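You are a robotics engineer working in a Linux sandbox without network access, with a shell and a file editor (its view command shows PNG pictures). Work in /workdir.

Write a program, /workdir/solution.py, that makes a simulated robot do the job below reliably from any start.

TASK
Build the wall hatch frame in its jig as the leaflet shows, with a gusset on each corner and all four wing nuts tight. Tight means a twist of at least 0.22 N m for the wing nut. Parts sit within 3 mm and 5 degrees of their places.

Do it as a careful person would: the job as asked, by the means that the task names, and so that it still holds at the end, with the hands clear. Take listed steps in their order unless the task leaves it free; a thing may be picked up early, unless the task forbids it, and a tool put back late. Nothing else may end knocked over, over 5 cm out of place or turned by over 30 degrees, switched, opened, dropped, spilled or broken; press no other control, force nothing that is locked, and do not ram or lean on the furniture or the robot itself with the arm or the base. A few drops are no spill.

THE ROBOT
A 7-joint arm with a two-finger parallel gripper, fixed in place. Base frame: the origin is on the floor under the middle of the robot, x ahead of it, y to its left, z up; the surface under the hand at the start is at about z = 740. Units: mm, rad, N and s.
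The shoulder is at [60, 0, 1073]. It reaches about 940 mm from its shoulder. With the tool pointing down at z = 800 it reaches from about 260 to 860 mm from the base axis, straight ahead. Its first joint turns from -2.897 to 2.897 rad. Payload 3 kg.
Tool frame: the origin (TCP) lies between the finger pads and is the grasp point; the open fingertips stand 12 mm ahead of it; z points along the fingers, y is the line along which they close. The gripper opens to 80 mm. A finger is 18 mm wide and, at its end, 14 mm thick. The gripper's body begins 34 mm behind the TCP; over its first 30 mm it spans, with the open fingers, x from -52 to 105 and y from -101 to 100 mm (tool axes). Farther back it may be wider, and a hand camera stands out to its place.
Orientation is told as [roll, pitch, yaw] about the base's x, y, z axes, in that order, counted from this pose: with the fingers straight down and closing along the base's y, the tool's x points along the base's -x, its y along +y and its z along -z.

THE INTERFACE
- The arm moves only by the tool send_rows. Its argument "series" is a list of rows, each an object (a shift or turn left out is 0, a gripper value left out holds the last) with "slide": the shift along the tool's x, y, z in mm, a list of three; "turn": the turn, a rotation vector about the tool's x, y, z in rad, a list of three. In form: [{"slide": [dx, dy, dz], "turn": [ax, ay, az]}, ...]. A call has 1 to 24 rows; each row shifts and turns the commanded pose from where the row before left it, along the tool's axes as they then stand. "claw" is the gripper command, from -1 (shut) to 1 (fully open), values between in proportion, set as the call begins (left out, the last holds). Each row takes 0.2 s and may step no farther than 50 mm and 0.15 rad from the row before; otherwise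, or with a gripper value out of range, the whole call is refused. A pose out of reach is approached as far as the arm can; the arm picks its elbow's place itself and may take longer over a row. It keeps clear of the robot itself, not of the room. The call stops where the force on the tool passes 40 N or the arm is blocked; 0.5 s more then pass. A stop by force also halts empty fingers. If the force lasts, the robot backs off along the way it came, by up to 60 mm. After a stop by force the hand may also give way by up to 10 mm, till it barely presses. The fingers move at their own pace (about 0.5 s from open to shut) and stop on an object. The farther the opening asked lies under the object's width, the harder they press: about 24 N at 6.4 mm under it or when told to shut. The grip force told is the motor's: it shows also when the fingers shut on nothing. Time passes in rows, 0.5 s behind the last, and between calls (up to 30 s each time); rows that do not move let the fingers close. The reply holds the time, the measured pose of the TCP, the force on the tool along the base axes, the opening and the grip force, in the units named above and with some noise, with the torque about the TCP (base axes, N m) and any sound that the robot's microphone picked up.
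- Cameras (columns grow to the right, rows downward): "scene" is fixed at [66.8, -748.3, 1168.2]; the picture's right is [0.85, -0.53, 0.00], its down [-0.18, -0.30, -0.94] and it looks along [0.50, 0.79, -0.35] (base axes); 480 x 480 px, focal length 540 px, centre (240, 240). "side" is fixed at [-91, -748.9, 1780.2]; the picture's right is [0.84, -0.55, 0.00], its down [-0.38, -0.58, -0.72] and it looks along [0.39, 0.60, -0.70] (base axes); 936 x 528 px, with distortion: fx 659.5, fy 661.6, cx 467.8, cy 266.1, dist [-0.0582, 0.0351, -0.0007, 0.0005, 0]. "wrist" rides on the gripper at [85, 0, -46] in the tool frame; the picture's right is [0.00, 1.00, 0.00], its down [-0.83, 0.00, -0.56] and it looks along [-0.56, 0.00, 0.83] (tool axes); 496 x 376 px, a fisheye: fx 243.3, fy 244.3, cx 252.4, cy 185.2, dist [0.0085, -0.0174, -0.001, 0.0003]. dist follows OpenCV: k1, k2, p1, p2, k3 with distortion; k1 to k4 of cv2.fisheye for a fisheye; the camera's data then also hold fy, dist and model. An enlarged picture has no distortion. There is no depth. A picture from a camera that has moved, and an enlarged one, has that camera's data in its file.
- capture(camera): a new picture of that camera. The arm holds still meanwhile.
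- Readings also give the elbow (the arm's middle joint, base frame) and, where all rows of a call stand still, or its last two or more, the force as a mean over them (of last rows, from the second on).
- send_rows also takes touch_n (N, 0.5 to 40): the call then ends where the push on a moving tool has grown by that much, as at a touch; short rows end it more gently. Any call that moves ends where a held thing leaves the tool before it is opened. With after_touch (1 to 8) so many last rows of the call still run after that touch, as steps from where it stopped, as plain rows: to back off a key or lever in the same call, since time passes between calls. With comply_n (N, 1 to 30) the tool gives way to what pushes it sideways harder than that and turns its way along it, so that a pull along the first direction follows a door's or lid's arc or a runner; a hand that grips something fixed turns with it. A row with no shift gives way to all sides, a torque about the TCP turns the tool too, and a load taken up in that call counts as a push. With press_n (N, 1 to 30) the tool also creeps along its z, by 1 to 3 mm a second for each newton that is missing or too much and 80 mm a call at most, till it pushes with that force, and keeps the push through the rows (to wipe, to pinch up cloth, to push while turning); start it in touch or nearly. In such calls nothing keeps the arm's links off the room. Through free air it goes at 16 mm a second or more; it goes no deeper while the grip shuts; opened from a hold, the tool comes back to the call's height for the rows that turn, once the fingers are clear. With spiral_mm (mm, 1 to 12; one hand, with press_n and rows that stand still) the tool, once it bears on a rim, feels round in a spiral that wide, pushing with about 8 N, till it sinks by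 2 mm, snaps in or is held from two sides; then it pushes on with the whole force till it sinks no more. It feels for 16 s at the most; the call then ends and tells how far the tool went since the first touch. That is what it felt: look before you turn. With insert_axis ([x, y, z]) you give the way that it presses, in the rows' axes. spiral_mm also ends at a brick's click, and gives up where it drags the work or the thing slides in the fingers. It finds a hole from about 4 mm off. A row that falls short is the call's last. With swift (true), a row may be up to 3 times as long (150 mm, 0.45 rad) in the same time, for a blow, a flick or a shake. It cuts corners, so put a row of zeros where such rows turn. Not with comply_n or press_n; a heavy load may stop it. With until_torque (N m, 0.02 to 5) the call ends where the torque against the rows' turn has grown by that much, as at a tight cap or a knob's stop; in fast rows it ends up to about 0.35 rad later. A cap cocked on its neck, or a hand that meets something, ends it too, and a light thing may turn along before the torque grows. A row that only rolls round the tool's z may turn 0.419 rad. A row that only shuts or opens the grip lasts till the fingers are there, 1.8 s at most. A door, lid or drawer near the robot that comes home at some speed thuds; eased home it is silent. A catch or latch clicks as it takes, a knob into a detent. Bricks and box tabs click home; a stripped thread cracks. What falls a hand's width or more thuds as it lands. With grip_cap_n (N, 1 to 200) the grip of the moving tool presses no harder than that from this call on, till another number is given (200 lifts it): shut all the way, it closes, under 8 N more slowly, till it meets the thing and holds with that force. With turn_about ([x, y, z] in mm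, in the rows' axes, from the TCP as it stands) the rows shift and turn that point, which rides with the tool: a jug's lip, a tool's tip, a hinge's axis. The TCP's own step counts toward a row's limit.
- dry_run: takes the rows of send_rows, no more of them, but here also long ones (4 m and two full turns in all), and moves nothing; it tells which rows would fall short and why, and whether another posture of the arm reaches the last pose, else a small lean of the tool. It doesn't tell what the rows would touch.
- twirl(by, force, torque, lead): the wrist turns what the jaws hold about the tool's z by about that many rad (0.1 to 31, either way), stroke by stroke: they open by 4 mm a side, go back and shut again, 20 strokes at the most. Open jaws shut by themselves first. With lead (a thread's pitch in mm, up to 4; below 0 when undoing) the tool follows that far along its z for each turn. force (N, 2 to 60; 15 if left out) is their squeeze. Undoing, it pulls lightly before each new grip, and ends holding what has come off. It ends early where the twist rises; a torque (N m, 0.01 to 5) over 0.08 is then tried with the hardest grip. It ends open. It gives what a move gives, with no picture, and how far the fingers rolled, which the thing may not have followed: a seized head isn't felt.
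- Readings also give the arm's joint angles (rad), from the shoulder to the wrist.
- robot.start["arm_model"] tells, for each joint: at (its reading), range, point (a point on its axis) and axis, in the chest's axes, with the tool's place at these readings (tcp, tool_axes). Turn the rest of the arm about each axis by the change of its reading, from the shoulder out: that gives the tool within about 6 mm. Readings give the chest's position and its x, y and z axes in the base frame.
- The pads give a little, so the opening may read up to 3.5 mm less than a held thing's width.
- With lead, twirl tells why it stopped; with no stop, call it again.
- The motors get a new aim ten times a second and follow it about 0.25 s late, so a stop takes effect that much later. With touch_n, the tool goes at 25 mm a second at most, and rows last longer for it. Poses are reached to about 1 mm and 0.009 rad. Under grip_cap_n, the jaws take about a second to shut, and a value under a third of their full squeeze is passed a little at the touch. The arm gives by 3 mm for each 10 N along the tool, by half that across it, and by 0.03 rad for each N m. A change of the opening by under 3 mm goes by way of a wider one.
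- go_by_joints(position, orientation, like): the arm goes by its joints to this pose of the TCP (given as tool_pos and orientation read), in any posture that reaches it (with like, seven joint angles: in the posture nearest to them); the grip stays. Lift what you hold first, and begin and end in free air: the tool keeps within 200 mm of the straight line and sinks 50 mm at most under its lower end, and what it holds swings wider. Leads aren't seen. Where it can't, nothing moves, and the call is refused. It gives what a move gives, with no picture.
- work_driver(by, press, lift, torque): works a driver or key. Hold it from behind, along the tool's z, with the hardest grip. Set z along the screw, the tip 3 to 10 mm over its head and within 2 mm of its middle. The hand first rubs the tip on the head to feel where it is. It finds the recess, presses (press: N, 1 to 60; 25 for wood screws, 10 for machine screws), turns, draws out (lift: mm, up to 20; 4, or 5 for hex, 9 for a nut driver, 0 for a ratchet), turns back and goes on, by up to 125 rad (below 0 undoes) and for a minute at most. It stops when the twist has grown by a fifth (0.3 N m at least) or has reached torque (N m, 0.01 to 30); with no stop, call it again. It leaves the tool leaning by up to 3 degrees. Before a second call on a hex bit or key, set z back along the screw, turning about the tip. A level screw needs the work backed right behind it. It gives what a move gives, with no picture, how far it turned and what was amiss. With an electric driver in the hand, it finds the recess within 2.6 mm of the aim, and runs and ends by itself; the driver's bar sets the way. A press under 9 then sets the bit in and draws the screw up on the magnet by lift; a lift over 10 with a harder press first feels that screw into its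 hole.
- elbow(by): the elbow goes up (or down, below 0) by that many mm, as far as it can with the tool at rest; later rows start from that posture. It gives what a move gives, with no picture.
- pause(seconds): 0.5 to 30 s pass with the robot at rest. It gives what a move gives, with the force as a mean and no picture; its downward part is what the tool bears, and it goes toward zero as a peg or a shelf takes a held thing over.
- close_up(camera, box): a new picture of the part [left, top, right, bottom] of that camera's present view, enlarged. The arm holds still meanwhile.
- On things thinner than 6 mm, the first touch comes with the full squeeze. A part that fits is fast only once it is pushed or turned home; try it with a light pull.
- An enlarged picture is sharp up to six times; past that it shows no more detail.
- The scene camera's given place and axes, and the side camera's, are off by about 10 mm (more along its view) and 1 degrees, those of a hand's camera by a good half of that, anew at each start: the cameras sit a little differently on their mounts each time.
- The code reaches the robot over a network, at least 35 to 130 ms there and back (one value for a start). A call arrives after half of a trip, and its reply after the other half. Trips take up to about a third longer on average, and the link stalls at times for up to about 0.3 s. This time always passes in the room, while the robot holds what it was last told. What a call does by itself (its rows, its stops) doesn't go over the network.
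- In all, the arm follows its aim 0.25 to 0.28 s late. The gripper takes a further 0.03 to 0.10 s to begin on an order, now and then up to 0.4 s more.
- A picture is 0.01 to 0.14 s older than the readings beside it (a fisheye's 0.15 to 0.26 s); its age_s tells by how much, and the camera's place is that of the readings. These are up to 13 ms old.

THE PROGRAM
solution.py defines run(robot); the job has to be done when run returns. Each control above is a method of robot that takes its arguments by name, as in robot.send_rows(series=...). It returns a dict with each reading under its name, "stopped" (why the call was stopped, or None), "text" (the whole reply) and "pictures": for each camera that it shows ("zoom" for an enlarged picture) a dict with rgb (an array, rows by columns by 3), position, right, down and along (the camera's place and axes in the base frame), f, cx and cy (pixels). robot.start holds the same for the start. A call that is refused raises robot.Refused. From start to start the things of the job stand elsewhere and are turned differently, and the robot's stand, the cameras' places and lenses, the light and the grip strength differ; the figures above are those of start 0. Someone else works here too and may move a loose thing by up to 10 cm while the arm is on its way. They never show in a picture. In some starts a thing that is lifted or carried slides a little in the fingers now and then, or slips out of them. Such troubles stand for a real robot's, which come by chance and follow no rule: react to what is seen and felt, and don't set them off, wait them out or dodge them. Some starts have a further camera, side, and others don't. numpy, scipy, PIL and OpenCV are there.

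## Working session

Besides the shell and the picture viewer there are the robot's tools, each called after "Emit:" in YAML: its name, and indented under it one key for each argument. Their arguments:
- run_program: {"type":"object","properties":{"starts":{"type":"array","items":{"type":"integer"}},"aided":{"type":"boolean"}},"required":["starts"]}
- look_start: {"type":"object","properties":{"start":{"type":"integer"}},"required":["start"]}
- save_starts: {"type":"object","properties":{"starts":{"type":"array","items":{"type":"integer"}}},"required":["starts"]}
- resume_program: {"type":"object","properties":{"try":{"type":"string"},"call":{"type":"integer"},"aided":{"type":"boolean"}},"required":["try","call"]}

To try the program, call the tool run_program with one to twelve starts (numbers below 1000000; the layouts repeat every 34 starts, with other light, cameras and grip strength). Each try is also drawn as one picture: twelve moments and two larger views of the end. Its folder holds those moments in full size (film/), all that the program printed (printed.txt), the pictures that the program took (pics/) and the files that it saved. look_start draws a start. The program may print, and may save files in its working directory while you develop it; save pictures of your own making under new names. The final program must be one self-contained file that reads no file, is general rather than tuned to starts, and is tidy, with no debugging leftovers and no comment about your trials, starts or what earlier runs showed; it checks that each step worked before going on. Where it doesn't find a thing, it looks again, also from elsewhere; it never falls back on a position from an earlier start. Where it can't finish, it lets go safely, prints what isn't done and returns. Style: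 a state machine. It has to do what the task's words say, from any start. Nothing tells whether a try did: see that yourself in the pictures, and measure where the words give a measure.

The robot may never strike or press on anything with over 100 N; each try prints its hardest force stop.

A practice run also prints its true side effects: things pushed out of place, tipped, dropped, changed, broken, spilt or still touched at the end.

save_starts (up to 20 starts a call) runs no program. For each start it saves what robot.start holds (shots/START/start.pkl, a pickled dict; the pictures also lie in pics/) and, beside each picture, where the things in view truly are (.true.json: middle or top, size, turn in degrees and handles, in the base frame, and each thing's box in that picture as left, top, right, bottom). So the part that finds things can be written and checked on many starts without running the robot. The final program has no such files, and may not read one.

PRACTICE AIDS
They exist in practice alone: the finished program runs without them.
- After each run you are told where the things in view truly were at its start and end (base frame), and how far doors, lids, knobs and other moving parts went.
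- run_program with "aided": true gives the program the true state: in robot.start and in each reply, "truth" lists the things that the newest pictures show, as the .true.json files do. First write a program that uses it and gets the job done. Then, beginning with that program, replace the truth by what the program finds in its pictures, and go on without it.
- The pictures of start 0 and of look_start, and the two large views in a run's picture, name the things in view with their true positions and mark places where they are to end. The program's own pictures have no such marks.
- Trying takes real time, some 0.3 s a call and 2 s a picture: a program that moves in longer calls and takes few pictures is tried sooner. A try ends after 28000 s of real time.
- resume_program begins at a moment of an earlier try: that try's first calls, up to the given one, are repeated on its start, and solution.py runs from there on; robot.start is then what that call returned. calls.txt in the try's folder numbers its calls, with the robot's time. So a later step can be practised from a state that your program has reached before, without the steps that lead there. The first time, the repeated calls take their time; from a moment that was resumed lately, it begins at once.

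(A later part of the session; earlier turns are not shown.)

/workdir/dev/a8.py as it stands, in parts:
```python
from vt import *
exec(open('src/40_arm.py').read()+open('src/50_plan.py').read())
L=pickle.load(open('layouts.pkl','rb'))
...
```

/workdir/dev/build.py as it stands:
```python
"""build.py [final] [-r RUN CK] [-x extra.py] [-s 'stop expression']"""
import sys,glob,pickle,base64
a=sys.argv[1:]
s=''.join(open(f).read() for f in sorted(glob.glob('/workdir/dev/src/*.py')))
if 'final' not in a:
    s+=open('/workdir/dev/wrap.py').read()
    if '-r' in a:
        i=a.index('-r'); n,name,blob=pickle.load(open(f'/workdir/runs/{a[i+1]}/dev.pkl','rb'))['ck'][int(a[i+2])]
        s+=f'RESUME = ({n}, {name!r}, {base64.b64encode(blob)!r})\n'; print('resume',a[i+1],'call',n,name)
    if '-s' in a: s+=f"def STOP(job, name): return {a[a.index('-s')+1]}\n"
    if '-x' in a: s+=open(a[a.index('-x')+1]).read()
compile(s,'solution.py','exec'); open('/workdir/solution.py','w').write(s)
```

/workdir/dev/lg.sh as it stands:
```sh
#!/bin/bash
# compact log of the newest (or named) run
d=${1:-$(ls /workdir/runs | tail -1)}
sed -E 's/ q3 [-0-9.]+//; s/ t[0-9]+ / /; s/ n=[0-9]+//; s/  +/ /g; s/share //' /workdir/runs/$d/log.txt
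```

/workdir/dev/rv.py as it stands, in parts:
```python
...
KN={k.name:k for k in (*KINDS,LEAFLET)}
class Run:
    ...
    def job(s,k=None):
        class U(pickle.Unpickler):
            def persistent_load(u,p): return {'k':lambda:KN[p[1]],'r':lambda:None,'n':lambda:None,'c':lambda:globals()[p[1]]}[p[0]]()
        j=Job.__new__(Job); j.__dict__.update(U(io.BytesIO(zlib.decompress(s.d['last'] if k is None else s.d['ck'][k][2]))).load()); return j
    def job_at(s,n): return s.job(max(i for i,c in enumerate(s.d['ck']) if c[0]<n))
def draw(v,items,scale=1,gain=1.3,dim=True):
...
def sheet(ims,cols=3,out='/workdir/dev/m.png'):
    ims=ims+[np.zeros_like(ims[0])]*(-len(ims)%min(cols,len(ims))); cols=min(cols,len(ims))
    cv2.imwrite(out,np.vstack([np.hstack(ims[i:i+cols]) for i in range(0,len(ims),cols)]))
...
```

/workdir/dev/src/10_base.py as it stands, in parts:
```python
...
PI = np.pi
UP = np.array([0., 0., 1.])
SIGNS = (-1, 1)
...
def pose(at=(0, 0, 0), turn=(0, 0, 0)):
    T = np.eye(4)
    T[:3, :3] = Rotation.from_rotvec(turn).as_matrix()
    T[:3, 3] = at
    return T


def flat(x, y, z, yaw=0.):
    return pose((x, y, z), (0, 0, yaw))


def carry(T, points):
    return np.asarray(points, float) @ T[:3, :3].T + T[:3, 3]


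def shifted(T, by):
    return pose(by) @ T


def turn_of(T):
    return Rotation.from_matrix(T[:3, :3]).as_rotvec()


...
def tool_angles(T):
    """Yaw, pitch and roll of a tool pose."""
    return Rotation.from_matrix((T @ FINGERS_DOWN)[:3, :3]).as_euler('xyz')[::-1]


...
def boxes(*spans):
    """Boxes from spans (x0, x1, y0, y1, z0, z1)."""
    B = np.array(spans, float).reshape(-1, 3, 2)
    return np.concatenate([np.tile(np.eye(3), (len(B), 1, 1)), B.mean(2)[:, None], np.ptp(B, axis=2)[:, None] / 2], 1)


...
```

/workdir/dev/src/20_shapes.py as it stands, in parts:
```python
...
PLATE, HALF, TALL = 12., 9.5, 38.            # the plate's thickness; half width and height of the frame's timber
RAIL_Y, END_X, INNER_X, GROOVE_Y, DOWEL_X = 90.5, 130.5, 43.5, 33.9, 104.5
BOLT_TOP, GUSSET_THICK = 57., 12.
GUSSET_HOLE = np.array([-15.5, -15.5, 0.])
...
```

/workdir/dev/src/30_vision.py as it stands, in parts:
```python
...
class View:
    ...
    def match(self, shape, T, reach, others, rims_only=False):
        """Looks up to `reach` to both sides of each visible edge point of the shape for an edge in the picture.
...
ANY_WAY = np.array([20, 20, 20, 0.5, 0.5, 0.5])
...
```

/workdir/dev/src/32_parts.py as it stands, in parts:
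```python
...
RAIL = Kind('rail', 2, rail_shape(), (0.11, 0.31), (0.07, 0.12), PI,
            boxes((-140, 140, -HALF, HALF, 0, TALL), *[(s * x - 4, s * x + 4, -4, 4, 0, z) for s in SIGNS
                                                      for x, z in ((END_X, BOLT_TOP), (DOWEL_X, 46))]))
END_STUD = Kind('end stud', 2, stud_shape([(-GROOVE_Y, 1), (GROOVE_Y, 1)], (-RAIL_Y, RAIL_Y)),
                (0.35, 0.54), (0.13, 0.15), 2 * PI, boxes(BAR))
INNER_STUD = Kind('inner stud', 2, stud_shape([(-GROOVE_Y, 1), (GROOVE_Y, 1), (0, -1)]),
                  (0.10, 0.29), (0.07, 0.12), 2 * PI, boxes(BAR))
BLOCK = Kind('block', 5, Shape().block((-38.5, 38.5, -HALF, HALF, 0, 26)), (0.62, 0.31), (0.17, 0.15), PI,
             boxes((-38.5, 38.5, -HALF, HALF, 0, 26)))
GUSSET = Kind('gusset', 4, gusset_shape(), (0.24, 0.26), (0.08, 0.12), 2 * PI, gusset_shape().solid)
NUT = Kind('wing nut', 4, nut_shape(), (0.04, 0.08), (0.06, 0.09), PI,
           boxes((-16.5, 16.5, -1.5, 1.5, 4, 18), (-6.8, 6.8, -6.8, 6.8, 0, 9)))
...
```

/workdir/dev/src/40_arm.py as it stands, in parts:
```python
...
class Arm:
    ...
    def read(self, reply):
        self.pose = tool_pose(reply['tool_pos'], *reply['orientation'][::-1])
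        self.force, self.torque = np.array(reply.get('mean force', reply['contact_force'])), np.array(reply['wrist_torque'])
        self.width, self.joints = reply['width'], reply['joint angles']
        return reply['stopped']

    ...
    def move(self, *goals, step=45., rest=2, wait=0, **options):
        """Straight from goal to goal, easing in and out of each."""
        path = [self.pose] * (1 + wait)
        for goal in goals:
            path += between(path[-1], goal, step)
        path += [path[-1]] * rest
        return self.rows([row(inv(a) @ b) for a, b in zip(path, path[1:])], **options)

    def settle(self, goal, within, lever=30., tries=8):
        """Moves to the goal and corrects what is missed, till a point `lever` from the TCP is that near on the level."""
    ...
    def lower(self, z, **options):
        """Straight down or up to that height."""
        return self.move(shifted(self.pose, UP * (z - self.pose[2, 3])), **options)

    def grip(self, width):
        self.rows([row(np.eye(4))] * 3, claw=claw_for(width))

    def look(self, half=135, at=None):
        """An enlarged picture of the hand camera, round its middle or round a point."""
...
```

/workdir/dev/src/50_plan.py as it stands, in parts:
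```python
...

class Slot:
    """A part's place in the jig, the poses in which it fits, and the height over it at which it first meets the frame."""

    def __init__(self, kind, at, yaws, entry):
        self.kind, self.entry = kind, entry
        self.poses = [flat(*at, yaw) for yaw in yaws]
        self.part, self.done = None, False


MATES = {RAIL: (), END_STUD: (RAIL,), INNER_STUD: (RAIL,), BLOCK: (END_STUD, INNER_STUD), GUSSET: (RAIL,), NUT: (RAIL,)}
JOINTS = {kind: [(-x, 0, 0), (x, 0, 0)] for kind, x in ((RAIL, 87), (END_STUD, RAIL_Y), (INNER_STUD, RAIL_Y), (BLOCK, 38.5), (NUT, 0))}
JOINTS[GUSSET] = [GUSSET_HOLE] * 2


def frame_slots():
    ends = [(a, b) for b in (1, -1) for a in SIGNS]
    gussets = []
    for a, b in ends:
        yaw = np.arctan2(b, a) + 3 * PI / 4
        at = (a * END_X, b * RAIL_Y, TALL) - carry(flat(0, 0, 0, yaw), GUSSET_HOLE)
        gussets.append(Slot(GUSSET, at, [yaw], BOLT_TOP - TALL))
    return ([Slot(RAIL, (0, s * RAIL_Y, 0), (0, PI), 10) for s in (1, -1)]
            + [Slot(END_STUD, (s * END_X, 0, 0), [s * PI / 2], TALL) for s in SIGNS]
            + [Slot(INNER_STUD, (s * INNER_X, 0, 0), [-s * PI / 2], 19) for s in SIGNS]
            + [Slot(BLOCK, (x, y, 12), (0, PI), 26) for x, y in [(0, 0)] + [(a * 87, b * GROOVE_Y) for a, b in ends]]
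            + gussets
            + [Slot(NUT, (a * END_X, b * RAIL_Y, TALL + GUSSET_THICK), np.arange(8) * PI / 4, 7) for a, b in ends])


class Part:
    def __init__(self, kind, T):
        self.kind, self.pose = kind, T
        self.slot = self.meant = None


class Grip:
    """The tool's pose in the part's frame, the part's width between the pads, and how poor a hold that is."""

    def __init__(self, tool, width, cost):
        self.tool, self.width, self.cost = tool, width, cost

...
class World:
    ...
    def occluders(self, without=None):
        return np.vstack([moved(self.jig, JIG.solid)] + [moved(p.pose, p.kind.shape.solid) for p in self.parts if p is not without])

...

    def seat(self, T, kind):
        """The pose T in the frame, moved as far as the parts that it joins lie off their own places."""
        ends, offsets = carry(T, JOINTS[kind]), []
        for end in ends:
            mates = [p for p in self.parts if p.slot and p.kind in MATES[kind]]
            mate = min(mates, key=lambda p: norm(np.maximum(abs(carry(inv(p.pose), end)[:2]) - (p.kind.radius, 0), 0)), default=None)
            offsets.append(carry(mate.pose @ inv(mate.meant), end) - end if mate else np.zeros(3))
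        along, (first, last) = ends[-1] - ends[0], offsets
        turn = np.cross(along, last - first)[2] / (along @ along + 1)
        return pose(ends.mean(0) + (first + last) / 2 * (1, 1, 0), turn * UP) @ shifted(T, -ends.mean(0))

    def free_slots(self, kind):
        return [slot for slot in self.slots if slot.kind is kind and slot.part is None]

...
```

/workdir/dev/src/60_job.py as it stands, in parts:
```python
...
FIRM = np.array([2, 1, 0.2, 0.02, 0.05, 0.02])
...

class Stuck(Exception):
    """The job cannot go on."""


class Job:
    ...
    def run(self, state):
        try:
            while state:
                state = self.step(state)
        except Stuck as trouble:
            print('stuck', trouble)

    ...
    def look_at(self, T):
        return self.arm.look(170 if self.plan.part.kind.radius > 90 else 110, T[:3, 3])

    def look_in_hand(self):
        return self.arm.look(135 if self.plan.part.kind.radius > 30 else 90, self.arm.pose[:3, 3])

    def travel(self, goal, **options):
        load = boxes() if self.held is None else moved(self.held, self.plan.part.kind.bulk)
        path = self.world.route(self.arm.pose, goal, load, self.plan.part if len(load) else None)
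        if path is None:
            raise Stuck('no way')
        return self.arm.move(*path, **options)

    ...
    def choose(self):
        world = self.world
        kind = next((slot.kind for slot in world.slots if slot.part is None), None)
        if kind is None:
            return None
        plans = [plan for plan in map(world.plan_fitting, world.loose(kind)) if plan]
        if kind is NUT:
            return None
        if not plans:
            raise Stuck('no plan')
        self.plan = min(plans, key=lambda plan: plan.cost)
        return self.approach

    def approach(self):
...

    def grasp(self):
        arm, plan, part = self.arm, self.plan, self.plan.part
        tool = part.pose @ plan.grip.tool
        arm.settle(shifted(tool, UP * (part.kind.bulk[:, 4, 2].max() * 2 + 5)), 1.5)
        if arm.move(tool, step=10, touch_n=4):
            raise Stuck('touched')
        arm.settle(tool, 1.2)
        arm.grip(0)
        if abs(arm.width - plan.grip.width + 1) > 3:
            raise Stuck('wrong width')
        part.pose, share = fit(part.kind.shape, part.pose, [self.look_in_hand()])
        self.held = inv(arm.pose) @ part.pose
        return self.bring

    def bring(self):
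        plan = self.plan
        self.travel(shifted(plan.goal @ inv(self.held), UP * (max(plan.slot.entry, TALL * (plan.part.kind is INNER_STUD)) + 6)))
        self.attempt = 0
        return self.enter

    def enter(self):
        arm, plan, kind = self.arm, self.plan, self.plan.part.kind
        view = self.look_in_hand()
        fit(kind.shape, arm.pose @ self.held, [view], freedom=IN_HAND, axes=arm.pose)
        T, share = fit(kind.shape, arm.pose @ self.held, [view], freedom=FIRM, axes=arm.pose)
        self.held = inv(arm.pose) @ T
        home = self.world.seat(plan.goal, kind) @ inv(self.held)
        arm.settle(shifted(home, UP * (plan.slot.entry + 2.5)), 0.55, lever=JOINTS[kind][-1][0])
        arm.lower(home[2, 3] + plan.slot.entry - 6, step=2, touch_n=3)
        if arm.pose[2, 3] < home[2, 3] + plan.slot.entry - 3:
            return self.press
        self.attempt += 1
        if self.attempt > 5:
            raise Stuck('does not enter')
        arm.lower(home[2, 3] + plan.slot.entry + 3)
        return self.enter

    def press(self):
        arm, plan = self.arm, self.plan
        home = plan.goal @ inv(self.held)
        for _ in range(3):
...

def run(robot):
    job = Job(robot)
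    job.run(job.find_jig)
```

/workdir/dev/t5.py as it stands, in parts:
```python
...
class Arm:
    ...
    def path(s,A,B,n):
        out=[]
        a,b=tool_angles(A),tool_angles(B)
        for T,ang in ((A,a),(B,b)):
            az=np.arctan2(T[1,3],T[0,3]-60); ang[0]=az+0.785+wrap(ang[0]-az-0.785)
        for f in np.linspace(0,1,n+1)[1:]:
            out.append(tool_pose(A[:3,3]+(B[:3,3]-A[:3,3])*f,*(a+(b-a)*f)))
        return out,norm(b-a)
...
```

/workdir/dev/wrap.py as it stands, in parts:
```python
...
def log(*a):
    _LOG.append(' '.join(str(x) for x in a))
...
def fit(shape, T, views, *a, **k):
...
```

```bash
cd /workdir/dev; python3 - <<'E'
p='src/50_plan.py'; s=open(p).read()
a=s.index("class Slot:"); b=s.index("class Part:")
s=s[:a]+'''class Slot:
    """A part's place in the jig and the poses in which it fits."""

    def __init__(self, kind, at, yaws):
        self.kind, self.poses = kind, [flat(*at, yaw) for yaw in yaws]
        self.part, self.done = None, False


class Joint:
    """How a kind of part goes in: the parts that it joins, where it does, and at what heights over its place
    it has to pass an edge of theirs."""

    def __init__(self, mates, ends, rims, aside=0.):
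        self.mates, self.ends, self.rims, self.aside = mates, np.array(ends, float), rims, aside
        self.lever = max(8, norm(self.ends[1] - self.ends[0]) / 2)


JOINTS = {RAIL: Joint((), [(-87, 0, 0), (87, 0, 0)], [10]),
          END_STUD: Joint((RAIL,), [(-RAIL_Y, 0, 0), (RAIL_Y, 0, 0)], [TALL, 19], aside=-0.3),
          INNER_STUD: Joint((RAIL,), [(-RAIL_Y, 0, 0), (RAIL_Y, 0, 0)], [TALL, 19]),
          BLOCK: Joint((END_STUD, INNER_STUD), [(-38.5, 0, 0), (38.5, 0, 0)], [26]),
          GUSSET: Joint((RAIL,), [GUSSET_HOLE] * 2, [BOLT_TOP - TALL, 8]),
          NUT: Joint((RAIL,), [(0, 0, 0)] * 2, [BOLT_TOP - TALL - GUSSET_THICK])}


def frame_slots():
    ends = [(a, b) for b in (1, -1) for a in SIGNS]
    gussets = []
    for a, b in ends:
        yaw = np.arctan2(b, a) + 3 * PI / 4
        gussets.append(Slot(GUSSET, (a * END_X, b * RAIL_Y, TALL) - carry(flat(0, 0, 0, yaw), GUSSET_HOLE), [yaw]))
    return ([Slot(RAIL, (0, s * RAIL_Y, 0), (0, PI)) for s in (1, -1)]
            + [Slot(END_STUD, (s * END_X, 0, 0), [s * PI / 2]) for s in SIGNS]
            + [Slot(INNER_STUD, (s * INNER_X, 0, 0), [-s * PI / 2]) for s in SIGNS]
            + [Slot(BLOCK, (x, y, 12), (0, PI)) for x, y in [(0, 0)] + [(a * 87, b * GROOVE_Y) for a, b in ends]]
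            + gussets
            + [Slot(NUT, (a * END_X, b * RAIL_Y, TALL + GUSSET_THICK), np.arange(8) * PI / 4) for a, b in ends])


'''+s[b:]
a=s.index("    def seat("); b=s.index("    def free_slots(")
s=s[:a]+'''    def mate(self, kind, point):
        """The part of the frame that one of this kind joins at that point."""
        return min((p for p in self.parts if p.slot and p.kind in JOINTS[kind].mates), default=None,
                   key=lambda p: norm((abs(carry(inv(p.pose), point)[:2]) - (p.kind.radius, 0)).clip(0)))

    def seat(self, kind, T):
        """The pose T in the frame, moved as far as the parts that it joins lie off their own places."""
        ends = carry(T, JOINTS[kind].ends)
        first, last = (carry(mate.pose @ inv(mate.meant), end) - end if mate else np.zeros(3)
                       for end, mate in ((end, self.mate(kind, end)) for end in ends))
        along, middle = ends[1] - ends[0], ends.mean(0)
        turn = np.cross(along, last - first)[2] / (along @ along + 1)
        return pose(middle + (first + last) / 2 * (1, 1, 0), turn * UP) @ shifted(T, -middle) @ flat(0, JOINTS[kind].aside, 0)

'''+s[b:]
open(p,'w').write(s)

p='src/60_job.py'; s=open(p).read()
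a=s.index("    def grasp("); b=s.index("def run(robot)")
s=s[:a]+'''    def grasp(self):
        arm, plan, part = self.arm, self.plan, self.plan.part
        tool = part.pose @ plan.grip.tool
        arm.settle(shifted(tool, UP * (part.kind.bulk[:, 4, 2].max() * 2 + 5)), 1.5)
        if arm.move(tool, step=10, touch_n=4):
            raise Stuck('touched')
        arm.settle(tool, 1.2)
        arm.grip(0)
        if abs(arm.width - plan.grip.width + 1) > 3:
            raise Stuck('wrong width')
        miss = inv(arm.pose) @ tool
        self.held = pose(miss[:3, 3] * (1, 0, 1), turn_of(miss) * (0, 1, 0)) @ inv(plan.grip.tool)
        self.held, share = self.fit_held(self.look_in_hand(), FIRM)
        return self.bring

    def fit_held(self, view, freedom):
        tool, part = self.arm.pose, self.plan.part
        T, share = fit(part.kind.shape, tool @ self.held, [view], self.world.occluders(part), freedom,
                       flat(0, 0, 0, tool_angles(tool)[0]))
        return inv(tool) @ T, share

    def bring(self):
        plan = self.plan
        self.rims, self.attempt = list(JOINTS[plan.part.kind].rims), 0
        self.travel(shifted(plan.goal @ inv(self.held), UP * (self.rims[0] + 6)))
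        self.hanging = self.arm.torque
        return self.aim

    def aim(self):
        arm, world, part = self.arm, self.world, self.plan.part
        view = self.look_in_hand()
        held, share = self.fit_held(view, FIRM)
        if norm(carry(held, part.kind.inside) - carry(self.held, part.kind.inside), axis=1).max() > 0.7:
            held, share = self.fit_held(view, SLID)
        self.held, part.pose = held, arm.pose @ held
        for mate in {world.mate(part.kind, end) for end in carry(self.plan.goal, JOINTS[part.kind].ends)} - {None}:
            mate.pose = fit(mate.kind.shape, mate.pose, [view], world.occluders(mate), SEATED, reaches=(1.5, 1, 0.8))[0]
        return self.enter

    def enter(self):
        arm, plan, kind = self.arm, self.plan, self.plan.part.kind
        home = self.world.seat(kind, plan.goal) @ flat(*NUDGES[self.attempt], 0) @ inv(self.held)
        rim = home[2, 3] + self.rims[0]
        arm.settle(shifted(home, UP * (self.rims[0] + 3)), 0.55, JOINTS[kind].lever)
        for _ in range(2):
            if not arm.lower(rim - 5, step=2, touch_n=2.2):
                break
        if arm.pose[2, 3] < rim - 2.5 and norm((arm.torque - self.hanging)[:2]) < 0.14:
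            self.rims.pop(0)
            self.attempt = 0
            return self.enter if self.rims else self.press
        self.attempt += 1
        if self.attempt == len(NUDGES):
            raise Stuck('does not enter')
        arm.lower(rim + 3)
        return self.aim

    def press(self):
        arm, plan = self.arm, self.plan
        home = plan.goal @ inv(self.held)
        for _ in range(3):
            arm.lower(home[2, 3] - 1.5, step=3, touch_n=8, comply_n=1.5)
            if arm.pose[2, 3] < home[2, 3] + 1.5:
                break
        return self.release

    def release(self):
        arm, plan, part = self.arm, self.plan, self.plan.part
        arm.grip(plan.grip.width + 9)
        self.held = None
        part.pose, part.meant, part.slot, plan.slot.part = plan.goal, plan.goal, plan.slot, part
        arm.move(shifted(arm.pose, 60 * UP))
        view = self.look_at(part.pose)
        fit(part.kind.shape, part.pose, [view], self.world.occluders(part), freedom=ANY_WAY)
        part.pose, share = fit(part.kind.shape, part.pose, [view], self.world.occluders(part))
        return self.choose


'''+s[b:]
a=s.index("FIRM = "); b=s.index("class Stuck")
s=s[:a]+'''FIRM = np.array([3, 0.1, 0.1, 0.001, 0.01, 0.001])         # how a part can lie between the pads otherwise than thought
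SLID = np.array([10, 0.1, 5, 0.001, 0.3, 0.001])
SEATED = np.array([0.4, 0.4, 0.01, 1e-5, 1e-5, 0.003])
NUDGES = [(0, 0), (0, 0), (0, .7), (0, -.7), (.7, 0), (-.7, 0), (0, 0), (.9, .9), (-.9, -.9), (.9, -.9), (-.9, .9)]


'''+s[b:]
s=s.replace("""        if kind is NUT:
            return None
        if not plans:
            raise Stuck('no plan')
""","""        if not plans:
            print('skip', kind.name)
            world.free_slots(kind)[0].part = 1
            return self.choose
""")
s=s.replace("return self.arm.look(135 if self.plan.part.kind.radius > 30 else 90, self.arm.pose[:3, 3])","return self.arm.look(135 if self.plan.part.kind.radius > 20 else 80, self.arm.pose[:3, 3])")
open(p,'w').write(s)
E
python3 build.py -s "name=='enter' and job.plan.part.kind is NUT"
```

```text
(no output)
```

Emit:
run_program:
  starts: [0,1,2,3]

```text
start 0: the program ran to its end; ended at 455 s after 304 calls; force stops 0; side effects: none; picture: runs/016_start0/film.png
truly, at the start (base frame, mm): notched rail middle [544.0, 304.0, 768.0], turned -4.0 degrees; drilled end stud middle [595.0, 405.0, 759.0], turned 0.0 degrees; grooved inner stud middle [584.0, -96.0, 759.0], turned 168.0 degrees; notched rail middle [608.0, 358.0, 768.0], turned 179.0 degrees; drilled end stud middle [681.0, 512.0, 759.0], turned 48.0 degrees; grooved inner stud middle [597.0, -167.0, 759.0], turned -3.0 degrees; short blocking piece middle [428.0, -152.0, 753.0], turned -35.0 degrees; short blocking piece middle [554.0, -302.0, 753.0], turned 1.0 degrees; short blocking piece middle [725.0, -229.0, 753.0], turned 90.0 degrees; short blocking piece middle [512.0, -234.0, 753.0], turned 55.0 degrees; short blocking piece middle [652.0, -224.0, 753.0], turned -11.0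 degrees; corner gusset middle [431.0, 239.0, 746.0], turned 83.0 degrees; corner gusset middle [375.0, 424.0, 746.0], turned -21.0 degrees; corner gusset middle [419.0, 90.0, 746.0], turned -98.0 degrees; corner gusset middle [384.0, -7.0, 746.0], turned -92.0 degrees; wing nut middle [513.0, 500.0, 749.0], turned 22.0 degrees
truly, at the end (base frame, mm): notched rail middle [671.0, 95.0, 780.0], turned 90.0 degrees; drilled end stud middle [579.0, 226.0, 771.0], turned -180.0 degrees; grooved inner stud middle [582.0, -90.0, 759.0], turned 177.0 degrees; notched rail middle [489.0, 95.0, 780.0], turned -90.0 degrees; drilled end stud middle [580.0, -36.0, 771.0], turned 0.0 degrees; grooved inner stud middle [580.0, 138.0, 771.0], turned -180.0 degrees; short blocking piece middle [546.0, 182.0, 777.0], turned 91.0 degrees; short blocking piece middle [554.0, -302.0, 753.0], turned 1.0 degrees; short blocking piece middle [611.0, 9.0, 771.0], turned -85.0 degrees; short blocking piece middle [578.0, 92.0, 771.0], turned 88.0 degrees; short blocking piece middle [614.0, 182.0, 777.0], turned 91.0 degrees; corner gusset middle [431.0, 239.0, 746.0], turned 83.0 degrees; corner gusset middle [375.0, 424.0, 746.0], turned -21.0 degrees; corner gusset middle [419.0, 90.0, 746.0], turned -98.0 degrees; corner gusset middle [384.0, -7.0, 746.0], turned -92.0 degrees; wing nut middle [513.0, 500.0, 749.0], turned 22.0 degrees
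stuck no way
calls 304 real 509

start 1: the program ran to its end; ended at 503 s after 313 calls; force stops 0; side effects: hf nut2 is still touched; picture: runs/016_start1/film.png
truly, at the start (base frame, mm): notched rail middle [230.0, 570.0, 768.0], turned 42.0 degrees; drilled end stud middle [182.0, 683.0, 759.0], turned 45.0 degrees; grooved inner stud middle [741.0, 434.0, 759.0], turned 53.0 degrees; notched rail middle [192.0, 604.0, 768.0], turned 49.0 degrees; drilled end stud middle [174.0, 760.0, 759.0], turned -142.0 degrees; grooved inner stud middle [554.0, 345.0, 759.0], turned 54.0 degrees; short blocking piece middle [500.0, 116.0, 753.0], turned -117.0 degrees; short blocking piece middle [335.0, 201.0, 753.0], turned 132.0 degrees; short blocking piece middle [614.0, 260.0, 753.0], turned -147.0 degrees; short blocking piece middle [445.0, 179.0, 753.0], turned -18.0 degrees; short blocking piece middle [682.0, 224.0, 753.0], turned -160.0 degrees; corner gusset middle [254.0, 357.0, 746.0], turned 33.0 degrees; corner gusset middle [69.0, 453.0, 746.0], turned -110.0 degrees; corner gusset middle [286.0, 280.0, 746.0], turned -41.0 degrees; corner gusset middle [158.0, 401.0, 746.0], turned 145.0 degrees; wing nut middle [16.0, 575.0, 749.0], turned 37.0 degrees
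truly, at the end (base frame, mm): notched rail middle [314.0, 378.0, 780.0], turned 135.0 degrees; drilled end stud middle [285.0, 534.0, 771.0], turned -135.0 degrees; grooved inner stud middle [409.0, 411.0, 771.0], turned 45.0 degrees; notched rail middle [443.0, 506.0, 780.0], turned 135.0 degrees; drilled end stud middle [471.0, 349.0, 771.0], turned 45.0 degrees; grooved inner stud middle [348.0, 473.0, 771.0], turned -135.0 degrees; short blocking piece middle [379.0, 442.0, 777.0], turned -45.0 degrees; short blocking piece middle [293.0, 479.0, 777.0], turned 136.0 degrees; short blocking piece middle [340.0, 527.0, 777.0], turned -44.0 degrees; short blocking piece middle [464.0, 404.0, 777.0], turned -45.0 degrees; short blocking piece middle [682.0, 224.0, 753.0], turned -160.0 degrees; corner gusset middle [405.0, 307.0, 796.0], turned 45.0 degrees; corner gusset middle [351.0, 577.0, 796.0], turned -135.0 degrees; corner gusset middle [243.0, 470.0, 796.0], turned -45.0 degrees; corner gusset middle [513.0, 414.0, 796.0], turned 135.0 degrees; wing nut middle [16.0, 575.0, 749.0], turned 37.0 degrees
skip block
calls 313 real 578

start 2: the program ran to its end; ended at 550 s after 373 calls; force stops 0; side effects: hf nut3 is still touched; picture: runs/016_start2/film.png
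truly, at the start (base frame, mm): notched rail middle [311.0, 608.0, 768.0], turned 47.0 degrees; drilled end stud middle [264.0, 714.0, 759.0], turned 43.0 degrees; grooved inner stud middle [590.0, 282.0, 759.0], turned 46.0 degrees; notched rail middle [275.0, 631.0, 768.0], turned 45.0 degrees; drilled end stud middle [244.0, 778.0, 759.0], turned 51.0 degrees; grooved inner stud middle [677.0, 306.0, 759.0], turned 45.0 degrees; short blocking piece middle [694.0, 176.0, 753.0], turned -123.0 degrees; short blocking piece middle [602.0, 125.0, 753.0], turned 10.0 degrees; short blocking piece middle [706.0, 420.0, 753.0], turned 47.0 degrees; short blocking piece middle [841.0, 402.0, 753.0], turned 59.0 degrees; short blocking piece middle [692.0, 263.0, 753.0], turned -136.0 degrees; corner gusset middle [256.0, 434.0, 746.0], turned -23.0 degrees; corner gusset middle [314.0, 364.0, 746.0], turned -51.0 degrees; corner gusset middle [370.0, 316.0, 746.0], turned -36.0 degrees; corner gusset middle [463.0, 263.0, 746.0], turned 35.0 degrees; wing nut middle [164.0, 619.0, 749.0], turned -112.0 degrees
truly, at the end (base frame, mm): notched rail middle [421.0, 413.0, 780.0], turned 135.0 degrees; drilled end stud middle [392.0, 570.0, 771.0], turned -135.0 degrees; grooved inner stud middle [515.0, 446.0, 771.0], turned 45.0 degrees; notched rail middle [548.0, 542.0, 780.0], turned 135.0 degrees; drilled end stud middle [577.0, 385.0, 771.0], turned 45.0 degrees; grooved inner stud middle [454.0, 508.0, 771.0], turned -135.0 degrees; short blocking piece middle [570.0, 440.0, 777.0], turned 135.0 degrees; short blocking piece middle [484.0, 477.0, 777.0], turned 135.0 degrees; short blocking piece middle [706.0, 420.0, 753.0], turned 47.0 degrees; short blocking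 piece middle [841.0, 402.0, 753.0], turned 59.0 degrees; short blocking piece middle [447.0, 562.0, 777.0], turned -45.0 degrees; corner gusset middle [349.0, 505.0, 796.0], turned -44.0 degrees; corner gusset middle [513.0, 342.0, 796.0], turned 45.0 degrees; corner gusset middle [619.0, 450.0, 796.0], turned 135.0 degrees; corner gusset middle [456.0, 612.0, 796.0], turned -134.0 degrees; wing nut middle [164.0, 619.0, 749.0], turned -112.0 degrees
skip block
skip block
calls 373 real 638

start 3: the program ran to its end; ended at 570 s after 391 calls; force stops 0; side effects: none; picture: runs/016_start3/film.png
truly, at the start (base frame, mm): notched rail middle [264.0, 528.0, 768.0], turned 38.0 degrees; drilled end stud middle [228.0, 643.0, 759.0], turned 46.0 degrees; grooved inner stud middle [610.0, 416.0, 759.0], turned -47.0 degrees; notched rail middle [199.0, 548.0, 768.0], turned 42.0 degrees; drilled end stud middle [217.0, 736.0, 759.0], turned 54.0 degrees; grooved inner stud middle [606.0, 235.0, 759.0], turned 45.0 degrees; short blocking piece middle [478.0, 90.0, 753.0], turned 51.0 degrees; short blocking piece middle [558.0, 88.0, 753.0], turned 36.0 degrees; short blocking piece middle [530.0, 258.0, 753.0], turned -158.0 degrees; short blocking piece middle [733.0, 199.0, 753.0], turned -144.0 degrees; short blocking piece middle [753.0, 375.0, 753.0], turned 154.0 degrees; corner gusset middle [133.0, 395.0, 746.0], turned -39.0 degrees; corner gusset middle [205.0, 353.0, 746.0], turned 95.0 degrees; corner gusset middle [290.0, 248.0, 746.0], turned 14.0 degrees; corner gusset middle [426.0, 182.0, 746.0], turned -11.0 degrees; wing nut middle [136.0, 628.0, 749.0], turned 117.0 degrees
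truly, at the end (base frame, mm): notched rail middle [478.0, 470.0, 780.0], turned 135.0 degrees; drilled end stud middle [321.0, 499.0, 771.0], turned -135.0 degrees; grooved inner stud middle [445.0, 375.0, 771.0], turned 45.0 degrees; notched rail middle [350.0, 342.0, 780.0], turned 135.0 degrees; drilled end stud middle [506.0, 313.0, 771.0], turned 45.0 degrees; grooved inner stud middle [384.0, 437.0, 771.0], turned -135.0 degrees; short blocking piece middle [376.0, 492.0, 777.0], turned 135.0 degrees; short blocking piece middle [414.0, 406.0, 777.0], turned 134.0 degrees; short blocking piece middle [337.0, 437.0, 785.0], turned 135.0 degrees; short blocking piece middle [733.0, 199.0, 753.0], turned -144.0 degrees; short blocking piece middle [499.0, 368.0, 777.0], turned 135.0 degrees; corner gusset middle [385.0, 541.0, 796.0], turned -135.0 degrees; corner gusset middle [549.0, 377.0, 796.0], turned 135.0 degrees; corner gusset middle [442.0, 270.0, 796.0], turned 45.0 degrees; corner gusset middle [279.0, 434.0, 796.0], turned -44.0 degrees; wing nut middle [136.0, 628.0, 749.0], turned 117.0 degrees
skip block
stuck wrong width
calls 391 real 650
```

```bash
cd /workdir/dev; cat > sm.py <<'E'
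"""sm.py RUNPREFIX: a line a part"""
import sys,re,glob
for d in sorted(glob.glob(f'/workdir/runs/{sys.argv[1]}*')):
    L=open(d+'/log.txt').read().split('\n'); print(d.split('/')[-1]); out=''; st=''; seen=0
    for l in L:
        m=re.match(r'(\d+): (\w+) @(\d+) ?(.*)',l)
        if m:
            st=m[2]; seen=0
            if st=='approach':
                if out: print(out)
                g=re.match(r'(.*?) \[(\S+) (\S+) .*?-> \[(\S+) (\S+) .*grip \[(\S+) \S+ \S+\] \[\S+ (\S+) .*cost (\S+)',m[4])
                out=f' {m[1]}@{m[3]} {g[1][:5]} ({float(g[2]):.0f},{float(g[3]):.0f})>({float(g[4]):.0f},{float(g[5]):.0f}) c{g[8]} '
            elif st not in ('choose','survey','find_jig'): out+=dict(grasp='g',bring='b',aim='a',enter='e',press='p',release='r').get(st,f' {st}{m[1]} ')
            continue
        m=re.match(r'   fit (.*?) view (\d+) share (\S+) moved \[(.*?)\] \[(.*?)\]',l)
        if m and out:
            seen+=1; v=[float(x) for x in m[4].split()]; w=[float(x) for x in m[5].split()]; big=max(map(abs,v))
            if float(m[3])<.6 or big>(1.5 if st in('approach','release') else .8) or max(map(abs,w))>.03: out+=f'[{m[1][:3]} v{m[2]} {m[3]} {v[0]:.1f},{v[1]:.1f},{v[2]:.1f}'+(f' r{max(w,key=abs):.2f}' if max(map(abs,w))>.02 else '')+']'
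    print(out)
E
python3 sm.py 016
```

```text
016_start0
 3@28 rail (-209,-36)>(0,90) c0.1 gbaepr
 11@52 rail (-263,28)>(0,-90) c1.0 gbaepr
 19@68 end s (-310,15)>(-130,0) c0.6 gbaeea[rai v95 0.32 0.0,-0.0,-0.0]epr[end v106 0.82 1.0,-3.3,0.6 r-0.08]
 30@106 end s (-417,101)>(130,0) c5.8 gba[end v115 0.81 0.8,0.0,0.0][end v115 0.79 1.4,0.0,-0.1]eepr[end v126 0.82 1.0,0.9,-0.7 r0.04]
 39@126 inner (262,17)>(-44,0) c0.8 gbaeea[rai v152 0.32 -0.0,-0.3,-0.0]ea[rai v159 0.57 0.1,0.1,0.0]epr
 52@168 inner (191,4)>(44,0) c0.9 gba[inn v178 0.28 0.3,0.0,-0.0]eepr[inn v193 0.20 -0.1,-1.6,-1.6 r0.09][inn v193 0.16 2.6,0.2,-0.0]
 61@193 block (329,-69)>(0,0) c0.0 gba[inn v203 0.02 0.0,-0.0,0.0]epr[blo v209 0.94 1.1,1.9,-6.3 r-0.14][blo v209 0.59 0.7,1.5,-0.0]
 69@209 block (319,72)>(-87,34) c1.1 g[blo v219 0.80 1.1,0.0,0.0]baeaeaeaepr[blo v257 0.89 2.2,-0.6,-0.8][blo v257 0.94 -1.5,-0.7,0.0]
 83@257 block (324,145)>(87,34) c0.0 gba[inn v269 0.21 0.0,0.0,-0.0]ea[inn v276 0.22 0.0,0.0,-0.0]epr[blo v285 0.62 -8.2,9.1,1.3 r0.25][blo v285 0.52 -2.1,3.5,-0.0 r0.10]
 93@285 block (247,-152)>(-87,-34) c1.3 gbaepr[blo v304 0.95 0.8,0.5,-0.2 r-0.04]
 101@304 block (397,-26)>(87,-34) c5.4 
016_start1
 3@28 rail (-195,-14)>(0,-90) c1.0 gbaepr
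 11@44 rail (-246,-17)>(-0,90) c0.8 gbaepr
 19@63 end s (-309,32)>(-130,0) c0.0 gba[rai v73 0.00 0.0,0.0,0.0]eepr
 28@88 end s (-370,80)>(130,0) c1.9 gba[rai v98 0.00 -0.0,0.0,0.0]eepr
 37@107 inner (193,55)>(-44,0) c0.9 gbaeeaepr
 48@132 inner (262,251)>(44,0) c2.6 g[inn v140 0.91 -0.8,0.0,-0.0]baeepr
 57@154 block (316,-144)>(0,0) c0.0 gbaepr
 65@170 block (295,38)>(-87,34) c0.0 gbaepr[blo v185 0.96 0.7,0.8,-0.2 r-0.04]
 73@185 block (234,-139)>(87,34) c0.7 gbaepr[blo v200 0.93 -1.6,-0.0,-0.0]
 81@200 block (140,-201)>(-87,-34) c2.6 gbaeaeaepr
 94@231 gusse (-227,-211)>(-115,75) c1.0 gbaeepr
 103@249 gusse (-127,-185)>(115,75) c1.8 gbaeepr
 112@268 gusse (50,-179)>(-115,-75) c2.4 gbaeepr
 121@286 gusse (-28,-147)>(115,-75) c2.6 gbaeepr
 130@304 wing  (373,-161)>(-130,90) c1.5 gba[rai v313 0.00 0.0,-0.0,0.0]e
016_start2
 3@28 rail (-257,-39)>(0,90) c2.5 gbaepr
 11@45 rail (-215,-30)>(0,-90) c0.0 gbaepr
 19@60 end s (-324,11)>(-130,0) c0.6 g[end v68 0.85 1.2,-0.0,0.0]ba[rai v71 0.00 -0.0,0.0,0.0]eepr
 28@80 end s (-382,43)>(130,0) c5.0 gba[rai v90 0.00 0.0,0.0,0.0]eepr[end v106 0.88 -0.2,-4.9,1.5 r-0.15]
 37@106 inner (257,15)>(-44,0) c1.9 gba[rai v117 0.00 -0.0,-0.0,0.0]eepr
 46@137 inner (213,-63)>(44,0) c1.0 gba[rai v147 0.00 -0.0,0.0,0.0]eepr
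 55@156 block (332,-166)>(0,0) c0.0 gbaepr[blo v175 0.94 2.7,-0.6,-0.9]
 63@175 block (298,-5)>(-87,34) c0.0 g[blo v183 0.83 1.0,-0.0,0.0]baea[blo v193 0.78 -2.3,-0.0,0.9]eaeaeaea[blo v220 0.81 1.3,-0.0,-0.0][blo v220 0.88 3.1,-0.0,-1.7 r-0.02]eaepr
 83@235 block (361,-65)>(87,34) c0.7 g[blo v243 0.73 1.1,-0.0,0.0]baeaeaeaeaepr[blo v273 0.87 2.6,-0.3,-0.7]
 101@273 gusse (136,-166)>(-115,75) c1.0 gbaeepr
 110@296 gusse (-131,-192)>(-115,-75) c1.0 g[gus v303 0.91 0.0,1.0,0.0]baeepr
 119@315 gusse (-40,-200)>(115,-75) c1.6 gbaeeaepr
 130@339 gusse (33,-195)>(115,75) c2.3 g[gus v347 0.95 0.0,0.8,0.0]baeepr
 139@363 wing  (303,-95)>(-130,90) c1.5 gba[rai v373 0.00 -0.0,-0.0,0.0]e
016_start3
 3@28 rail (-192,-20)>(0,90) c0.0 gbaepr
 11@47 rail (-252,-51)>(0,-90) c1.2 gbaeaepr
 21@76 end s (-298,36)>(-130,0) c0.0 gba[rai v86 0.00 0.0,0.0,-0.0]eea[rai v102 0.52 0.1,0.1,0.0][rai v102 0.00 0.0,0.0,-0.0]ea[rai v110 0.55 0.1,0.1,0.0][rai v110 0.00 0.0,0.0,-0.0]epr
 34@116 end s (-372,94)>(130,0) c2.8 g[end v124 0.62 1.2,-0.0,-0.0]baeepr
 43@138 inner (257,15)>(-44,0) c0.8 gba[inn v148 0.62 -0.9,0.0,0.0][inn v148 0.62 -1.4,0.0,-0.1]eea[rai v159 0.47 -0.0,0.1,0.0]ea[rai v165 0.40 -0.0,0.1,0.0]eaeaeaepr
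 62@191 inner (132,145)>(44,0) c2.8 gba[rai v201 0.00 0.0,-0.0,0.0]eepr
 71@214 block (327,-123)>(0,0) c0.0 gbaepr[blo v230 0.96 0.5,-1.5,-0.6 r-0.04][blo v230 0.94 -1.6,-1.2,0.0]
 79@230 block (269,-178)>(-87,34) c0.6 gbaeaepr
 89@253 block (262,218)>(87,34) c1.6 gbaepr[blo v270 0.95 1.4,-1.3,-0.1 r-0.03]
 97@270 block (187,-23)>(-87,-34) c3.2 gba[blo v281 0.72 -1.1,0.0,-0.0][blo v281 0.87 -3.4,0.0,-1.8]epr[blo v290 0.53 5.2,1.1,6.1 r-0.46][blo v290 0.40 -1.5,-0.2,0.0 r-0.04]
 106@290 gusse (-190,-207)>(-115,75) c2.2 gbaeepr
 115@310 gusse (168,-150)>(-115,-75) c2.4 gbaeaeaeepr
 128@338 gusse (25,-200)>(115,-75) c2.4 gbaeeaepr
 139@364 gusse (-110,-186)>(115,75) c3.0 gba[rai v373 0.00 -0.0,0.0,0.0]eepr
 148@384 wing  (327,12)>(-130,90) c1.5 g
```

```bash
cd /workdir/dev; ./lg.sh 016_start0 | sed -n '/^52: approach/,/^56: /p' | cut -c1-170; ./lg.sh 016_start3 | tail -9 | cut -c1-170;  python3 - <<'E'
from rv import *
A=Run('016_start2'); B=Run('016_start3')
def d(R,n,kk='block'): return draw(R.view(n),[(KN[k].shape,T) for m,k,T in R.d['fits'] if m==n and k==kk][-2:])
sheet([d(A,183),d(A,193),d(A,220),d(B,281),d(B,290),d(B,[m for m,k,T in B.d['fits']][-1],'wing nut')])
E
```

```text
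52: approach @168 inner stud [191.1 3.9 -12.0] -> [43.5 .0 .0] grip [17.0 .0 30.0] [.00 .00 .00] open 35 cost 0.9
 169 claw=-0.125 [180.6 18.0 86.1] o[.004 -.002 1.554] F[-.6 .5 -.5] M[-.03 .01 .03] w34.8 
 170 claw=-0.125 [195.7 18.7 85.3] o[.004 -.002 1.354] F[-.1 -.2 -.1] M[.00 .00 -.01] w34.8 
 fit inner stud view 171 0.82 moved [-.15 -.10 -.00] [-.000 -.000 -.002] at [191.15 3.73 -12.00] 1.353
53: grasp @171 
 172 [193.6 19.7 61.8] o[-.005 .000 1.354] F[.0 .1 .0] M[-.03 -.01 -.02] w34.8 
 173 touch_n=4 [196.2 21.8 17.4] o[-.005 .000 1.354] F[.1 -.2 .3] M[.01 -.03 .05] w34.8 
 174 [195.3 20.1 17.6] o[.007 .005 1.353] F[-.1 -.2 .0] M[.04 .00 -.01] w34.8 
 175 claw=-1.0 [195.3 20.0 17.4] o[.007 .007 1.354] F[-.1 -.0 .2] M[.00 .00 -.02] w18.9 
 fit inner stud view 176 0.92 moved [-.30 .01 -.01] [-.000 -.002 .000] at [191.38 3.37 -12.01] 1.354
54: bring @176 
 177 [163.2 12.2 96.5] o[-.000 .004 2.071] F[.3 -.2 .4] M[-.04 .03 .00] w0.0 row 12: the held thing left the tool 
55: aim @177 
 fit inner stud view 178 0.28 moved [.35 .00 -.00] [.000 .001 -.000] at [171.13 -2.37 67.04] 2.071
 fit rail view 178 0.85 moved [.04 .08 .00] [-.000 .000 -.001] at [.59 -90.93 -.00] -3.139
 fit rail view 178 0.72 moved [.23 .50 -.00] [-.000 .000 .000] at [.06 90.39 -.00] -3.140
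56: enter @178 
148: approach @384 wing nut [327.4 12.2 -12.0] -> [-130.5 90.5 50.0] grip [.0 .0 14.5] [3.14 .00 .00] open 30 cost 1.5
 385 claw=-0.26 [327.0 12.0 87.8] o[-.000 -.000 -.173] F[.3 .1 .2] M[-.02 .00 -.03] w29.6 
 fit wing nut view 386 0.89 moved [-.36 -.55 -.00] [-.000 .000 -.003] at [327.81 12.68 -12.00] 2.963
149: grasp @386 
 387 [326.2 11.9 20.9] o[-.000 .002 -.180] F[.1 .2 .0] M[.02 .01 .01] w29.6 
 388 [328.1 12.1 22.1] o[-.000 .002 -.180] F[-.0 -.3 .0] M[.02 .02 -.02] w29.6 
 389 touch_n=4 [327.8 12.8 1.9] o[-.003 -.007 -.180] F[.4 .1 -.0] M[-.01 -.01 .01] w29.6 
 390 [327.9 12.8 2.8] o[-.000 .002 -.178] F[.2 -.1 -.1] M[.01 -.02 .01] w29.6 
 391 claw=-1.0 [328.0 12.9 2.8] o[-.000 .002 -.180] F[.0 .3 -.1] M[-.01 .04 -.01] w0.0 
```

View /workdir/dev/m.png

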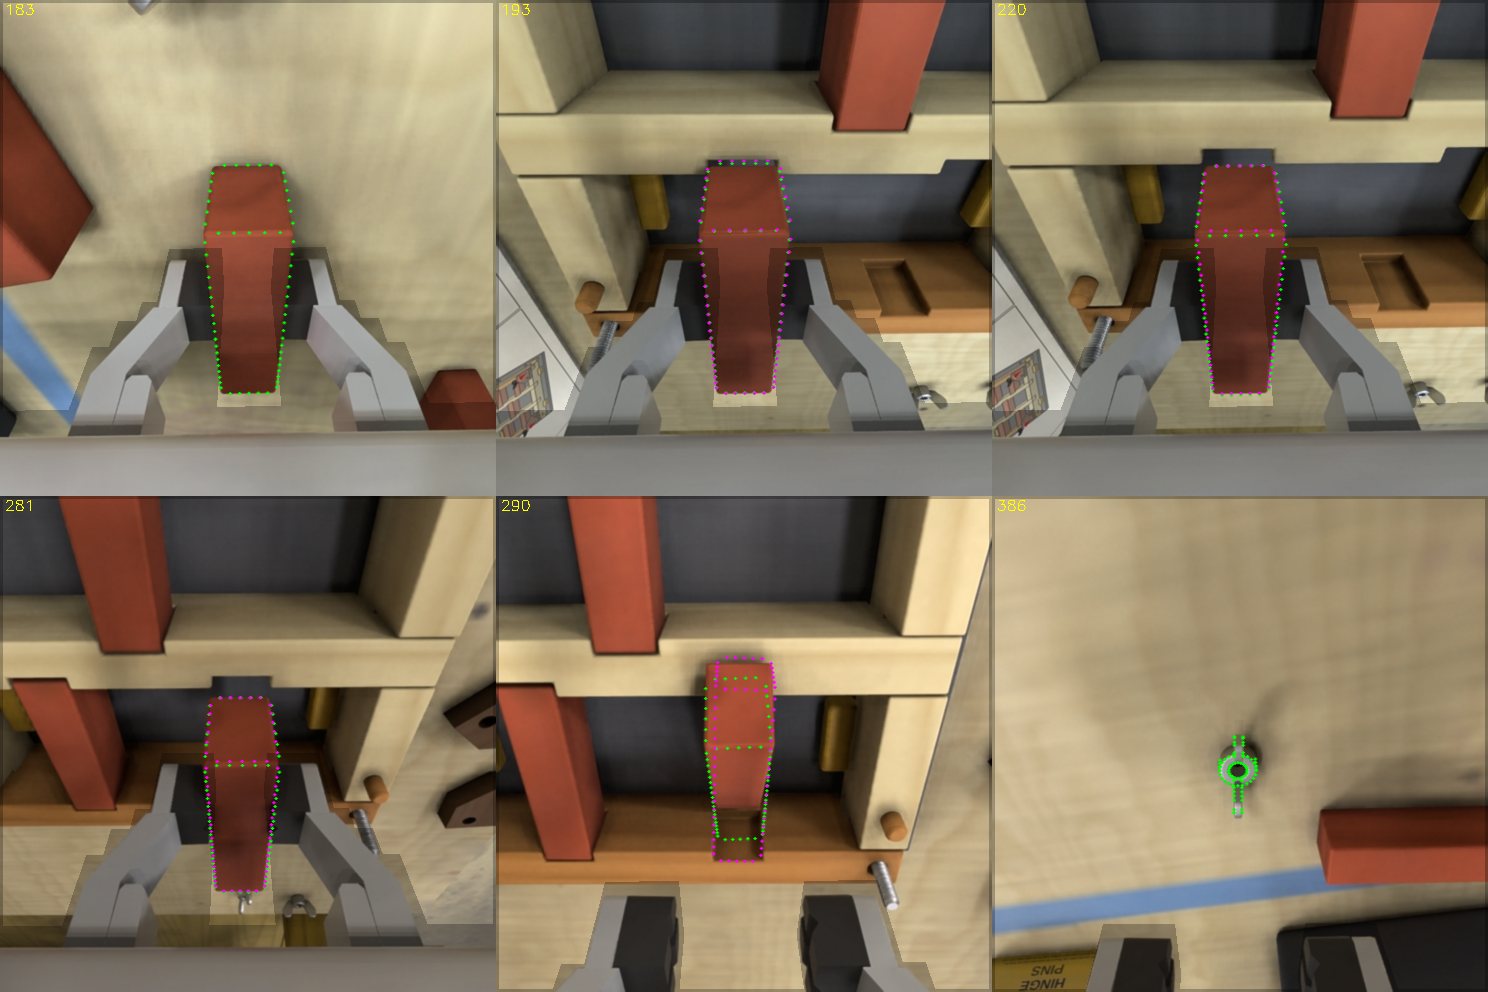

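```bash
cd /workdir/dev; cat > b3.py <<'E'
from rv import *
# bundle: mount + part poses from (hover, grasp) view pairs
for name in ('016_start0','016_start1','016_start2','016_start3'):
    R=Run(name); ck=R.d['ck']; pairs=[]
    for i,(n,st,_) in enumerate(ck[:-1]):
        if st=='grasp' and ck[i+1][1]=='bring':
            j=R.job(i); j2=R.job(i+1); pairs.append((j.plan.part.kind,j.plan.part.pose,R.view(n),R.view(ck[i+1][0]),j2.arm.pose@j2.held,j2.plan.grip))
    txt=''
    for k,T,v1,v2,U,g in pairs:
        d=(inv(v2.tool)@U)[:3,3]-(inv(v2.tool)@T)[:3,3]; txt+=f' {k.name[:2]}{d[0]:.1f}'
    print(name,'x in tool, near view minus hover:',txt)
    rows={}
    for k,T,v1,v2,U,g in pairs:
        if k is BLOCK:
            for tag,v,W in (('hover',v1,T),('near',v2,U)):
                P,nrm,dist,w=v.match(k.shape,W,1.5,boxes()); L=carry(inv(W),P); nl=nrm@W[:3,:3]; e=carry(inv(W),v.eye); s=np.sign(e[0])
                out=np.sign((nl*(L-(0,0,13))).sum(1))
                for l,o,d,ww in zip(L,out,dist,w):
                    key=(tag,'near' if l[0]*s>37.4 else 'far' if l[0]*s<-37.4 else 'mid','side' if abs(l[1])>8.8 else 'end','top' if l[2]>25 else 'bot' if l[2]<1 else 'up')
                    if ww>0.2: rows.setdefault(key,[]).append(-d*o)
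    print('   ',' '.join(f"{'/'.join(k)}:{np.median(v):.2f}({len(v)})" for k,v in sorted(rows.items()) if len(v)>7))
E
python3 b3.py; ls ../runs/016_start3/film | head -20; python3 - <<'E'
import sys; sys.path.insert(0,'/workdir/dev')
from rv import *
A=Run('016_start2'); v=A.view(183); j=A.job_at(185)
im=draw(v,[(BLOCK.shape,j.arm.pose@j.held if 0 else [T for m,k,T in A.d['fits'] if m==183][-1])],4,1.5,False)[600:1650,740:1260]
raw=draw(v,[],4,1.5,False)[600:1650,740:1260]
cv2.imwrite('/workdir/dev/m.png',cv2.resize(np.hstack([im,raw]),None,fx=.7,fy=.7,interpolation=cv2.INTER_AREA))
E
```

```text
016_start0 x in tool, near view minus hover:  ra0.1 ra0.0 en0.0 en0.6 in-0.1 in0.3 bl0.1 bl-1.0 bl-0.0 bl-0.2
    hover/far/end/top:-0.06(20) hover/mid/side/top:-0.11(152) hover/near/end/bot:-0.29(20) hover/near/end/top:0.29(20) hover/near/side/up:-0.18(48) near/far/end/top:-0.10(15) near/mid/side/top:-0.10(34) near/near/end/bot:-0.02(20) near/near/end/top:0.79(18) near/near/side/up:-0.09(44)
016_start1 x in tool, near view minus hover:  ra0.1 ra-0.3 en0.3 en0.1 in-0.3 in-0.8 bl-0.1 bl-0.3 bl-0.0 bl-0.2 gu-0.1 gu-0.2 gu-0.4 gu-0.7 wi0.1
    hover/far/end/top:-0.09(20) hover/mid/side/top:-0.08(152) hover/near/end/bot:-0.17(20) hover/near/end/top:0.30(20) hover/near/side/up:-0.15(27) near/far/end/top:-0.04(20) near/mid/side/top:-0.19(20) near/near/end/bot:-0.01(20) near/near/end/top:0.62(20) near/near/side/up:-0.09(48)
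016_start2 x in tool, near view minus hover:  ra-0.7 ra-0.7 en-1.2 en0.2 in-0.4 in0.2 bl-0.0 bl-1.0 bl-1.1 gu-0.3 gu-1.0 gu-0.5 gu-0.8 wi0.2
    hover/far/end/top:-0.02(15) hover/mid/side/top:-0.01(114) hover/near/end/bot:-0.36(15) hover/near/end/top:0.11(15) hover/near/side/up:-0.09(29) near/far/end/top:-0.02(10) near/mid/side/top:-0.07(28) near/near/end/bot:-0.10(15) near/near/end/top:0.64(13) near/near/side/up:-0.02(32)
016_start3 x in tool, near view minus hover:  ra-0.6 ra-0.3 en-0.0 en-1.2 in-0.3 in-0.2 bl-0.4 bl-0.1 bl-0.4 bl0.6 gu-0.1 gu-0.7 gu-0.3 gu-0.4
    hover/far/end/top:-0.15(20) hover/mid/side/top:-0.09(152) hover/near/end/bot:-0.13(20) hover/near/end/top:0.15(20) hover/near/side/up:-0.11(46) near/far/end/top:0.05(20) near/mid/side/top:-0.43(36) near/near/end/bot:-0.09(20) near/near/end/top:0.44(19) near/near/side/up:0.21(47)
00_0s.png
01_25s.png
02_68s.png
03_96s.png
04_123s.png
05_154s.png
06_189s.png
07_234s.png
08_292s.png
09_381s.png
10_472s.png
11_570s.png
```

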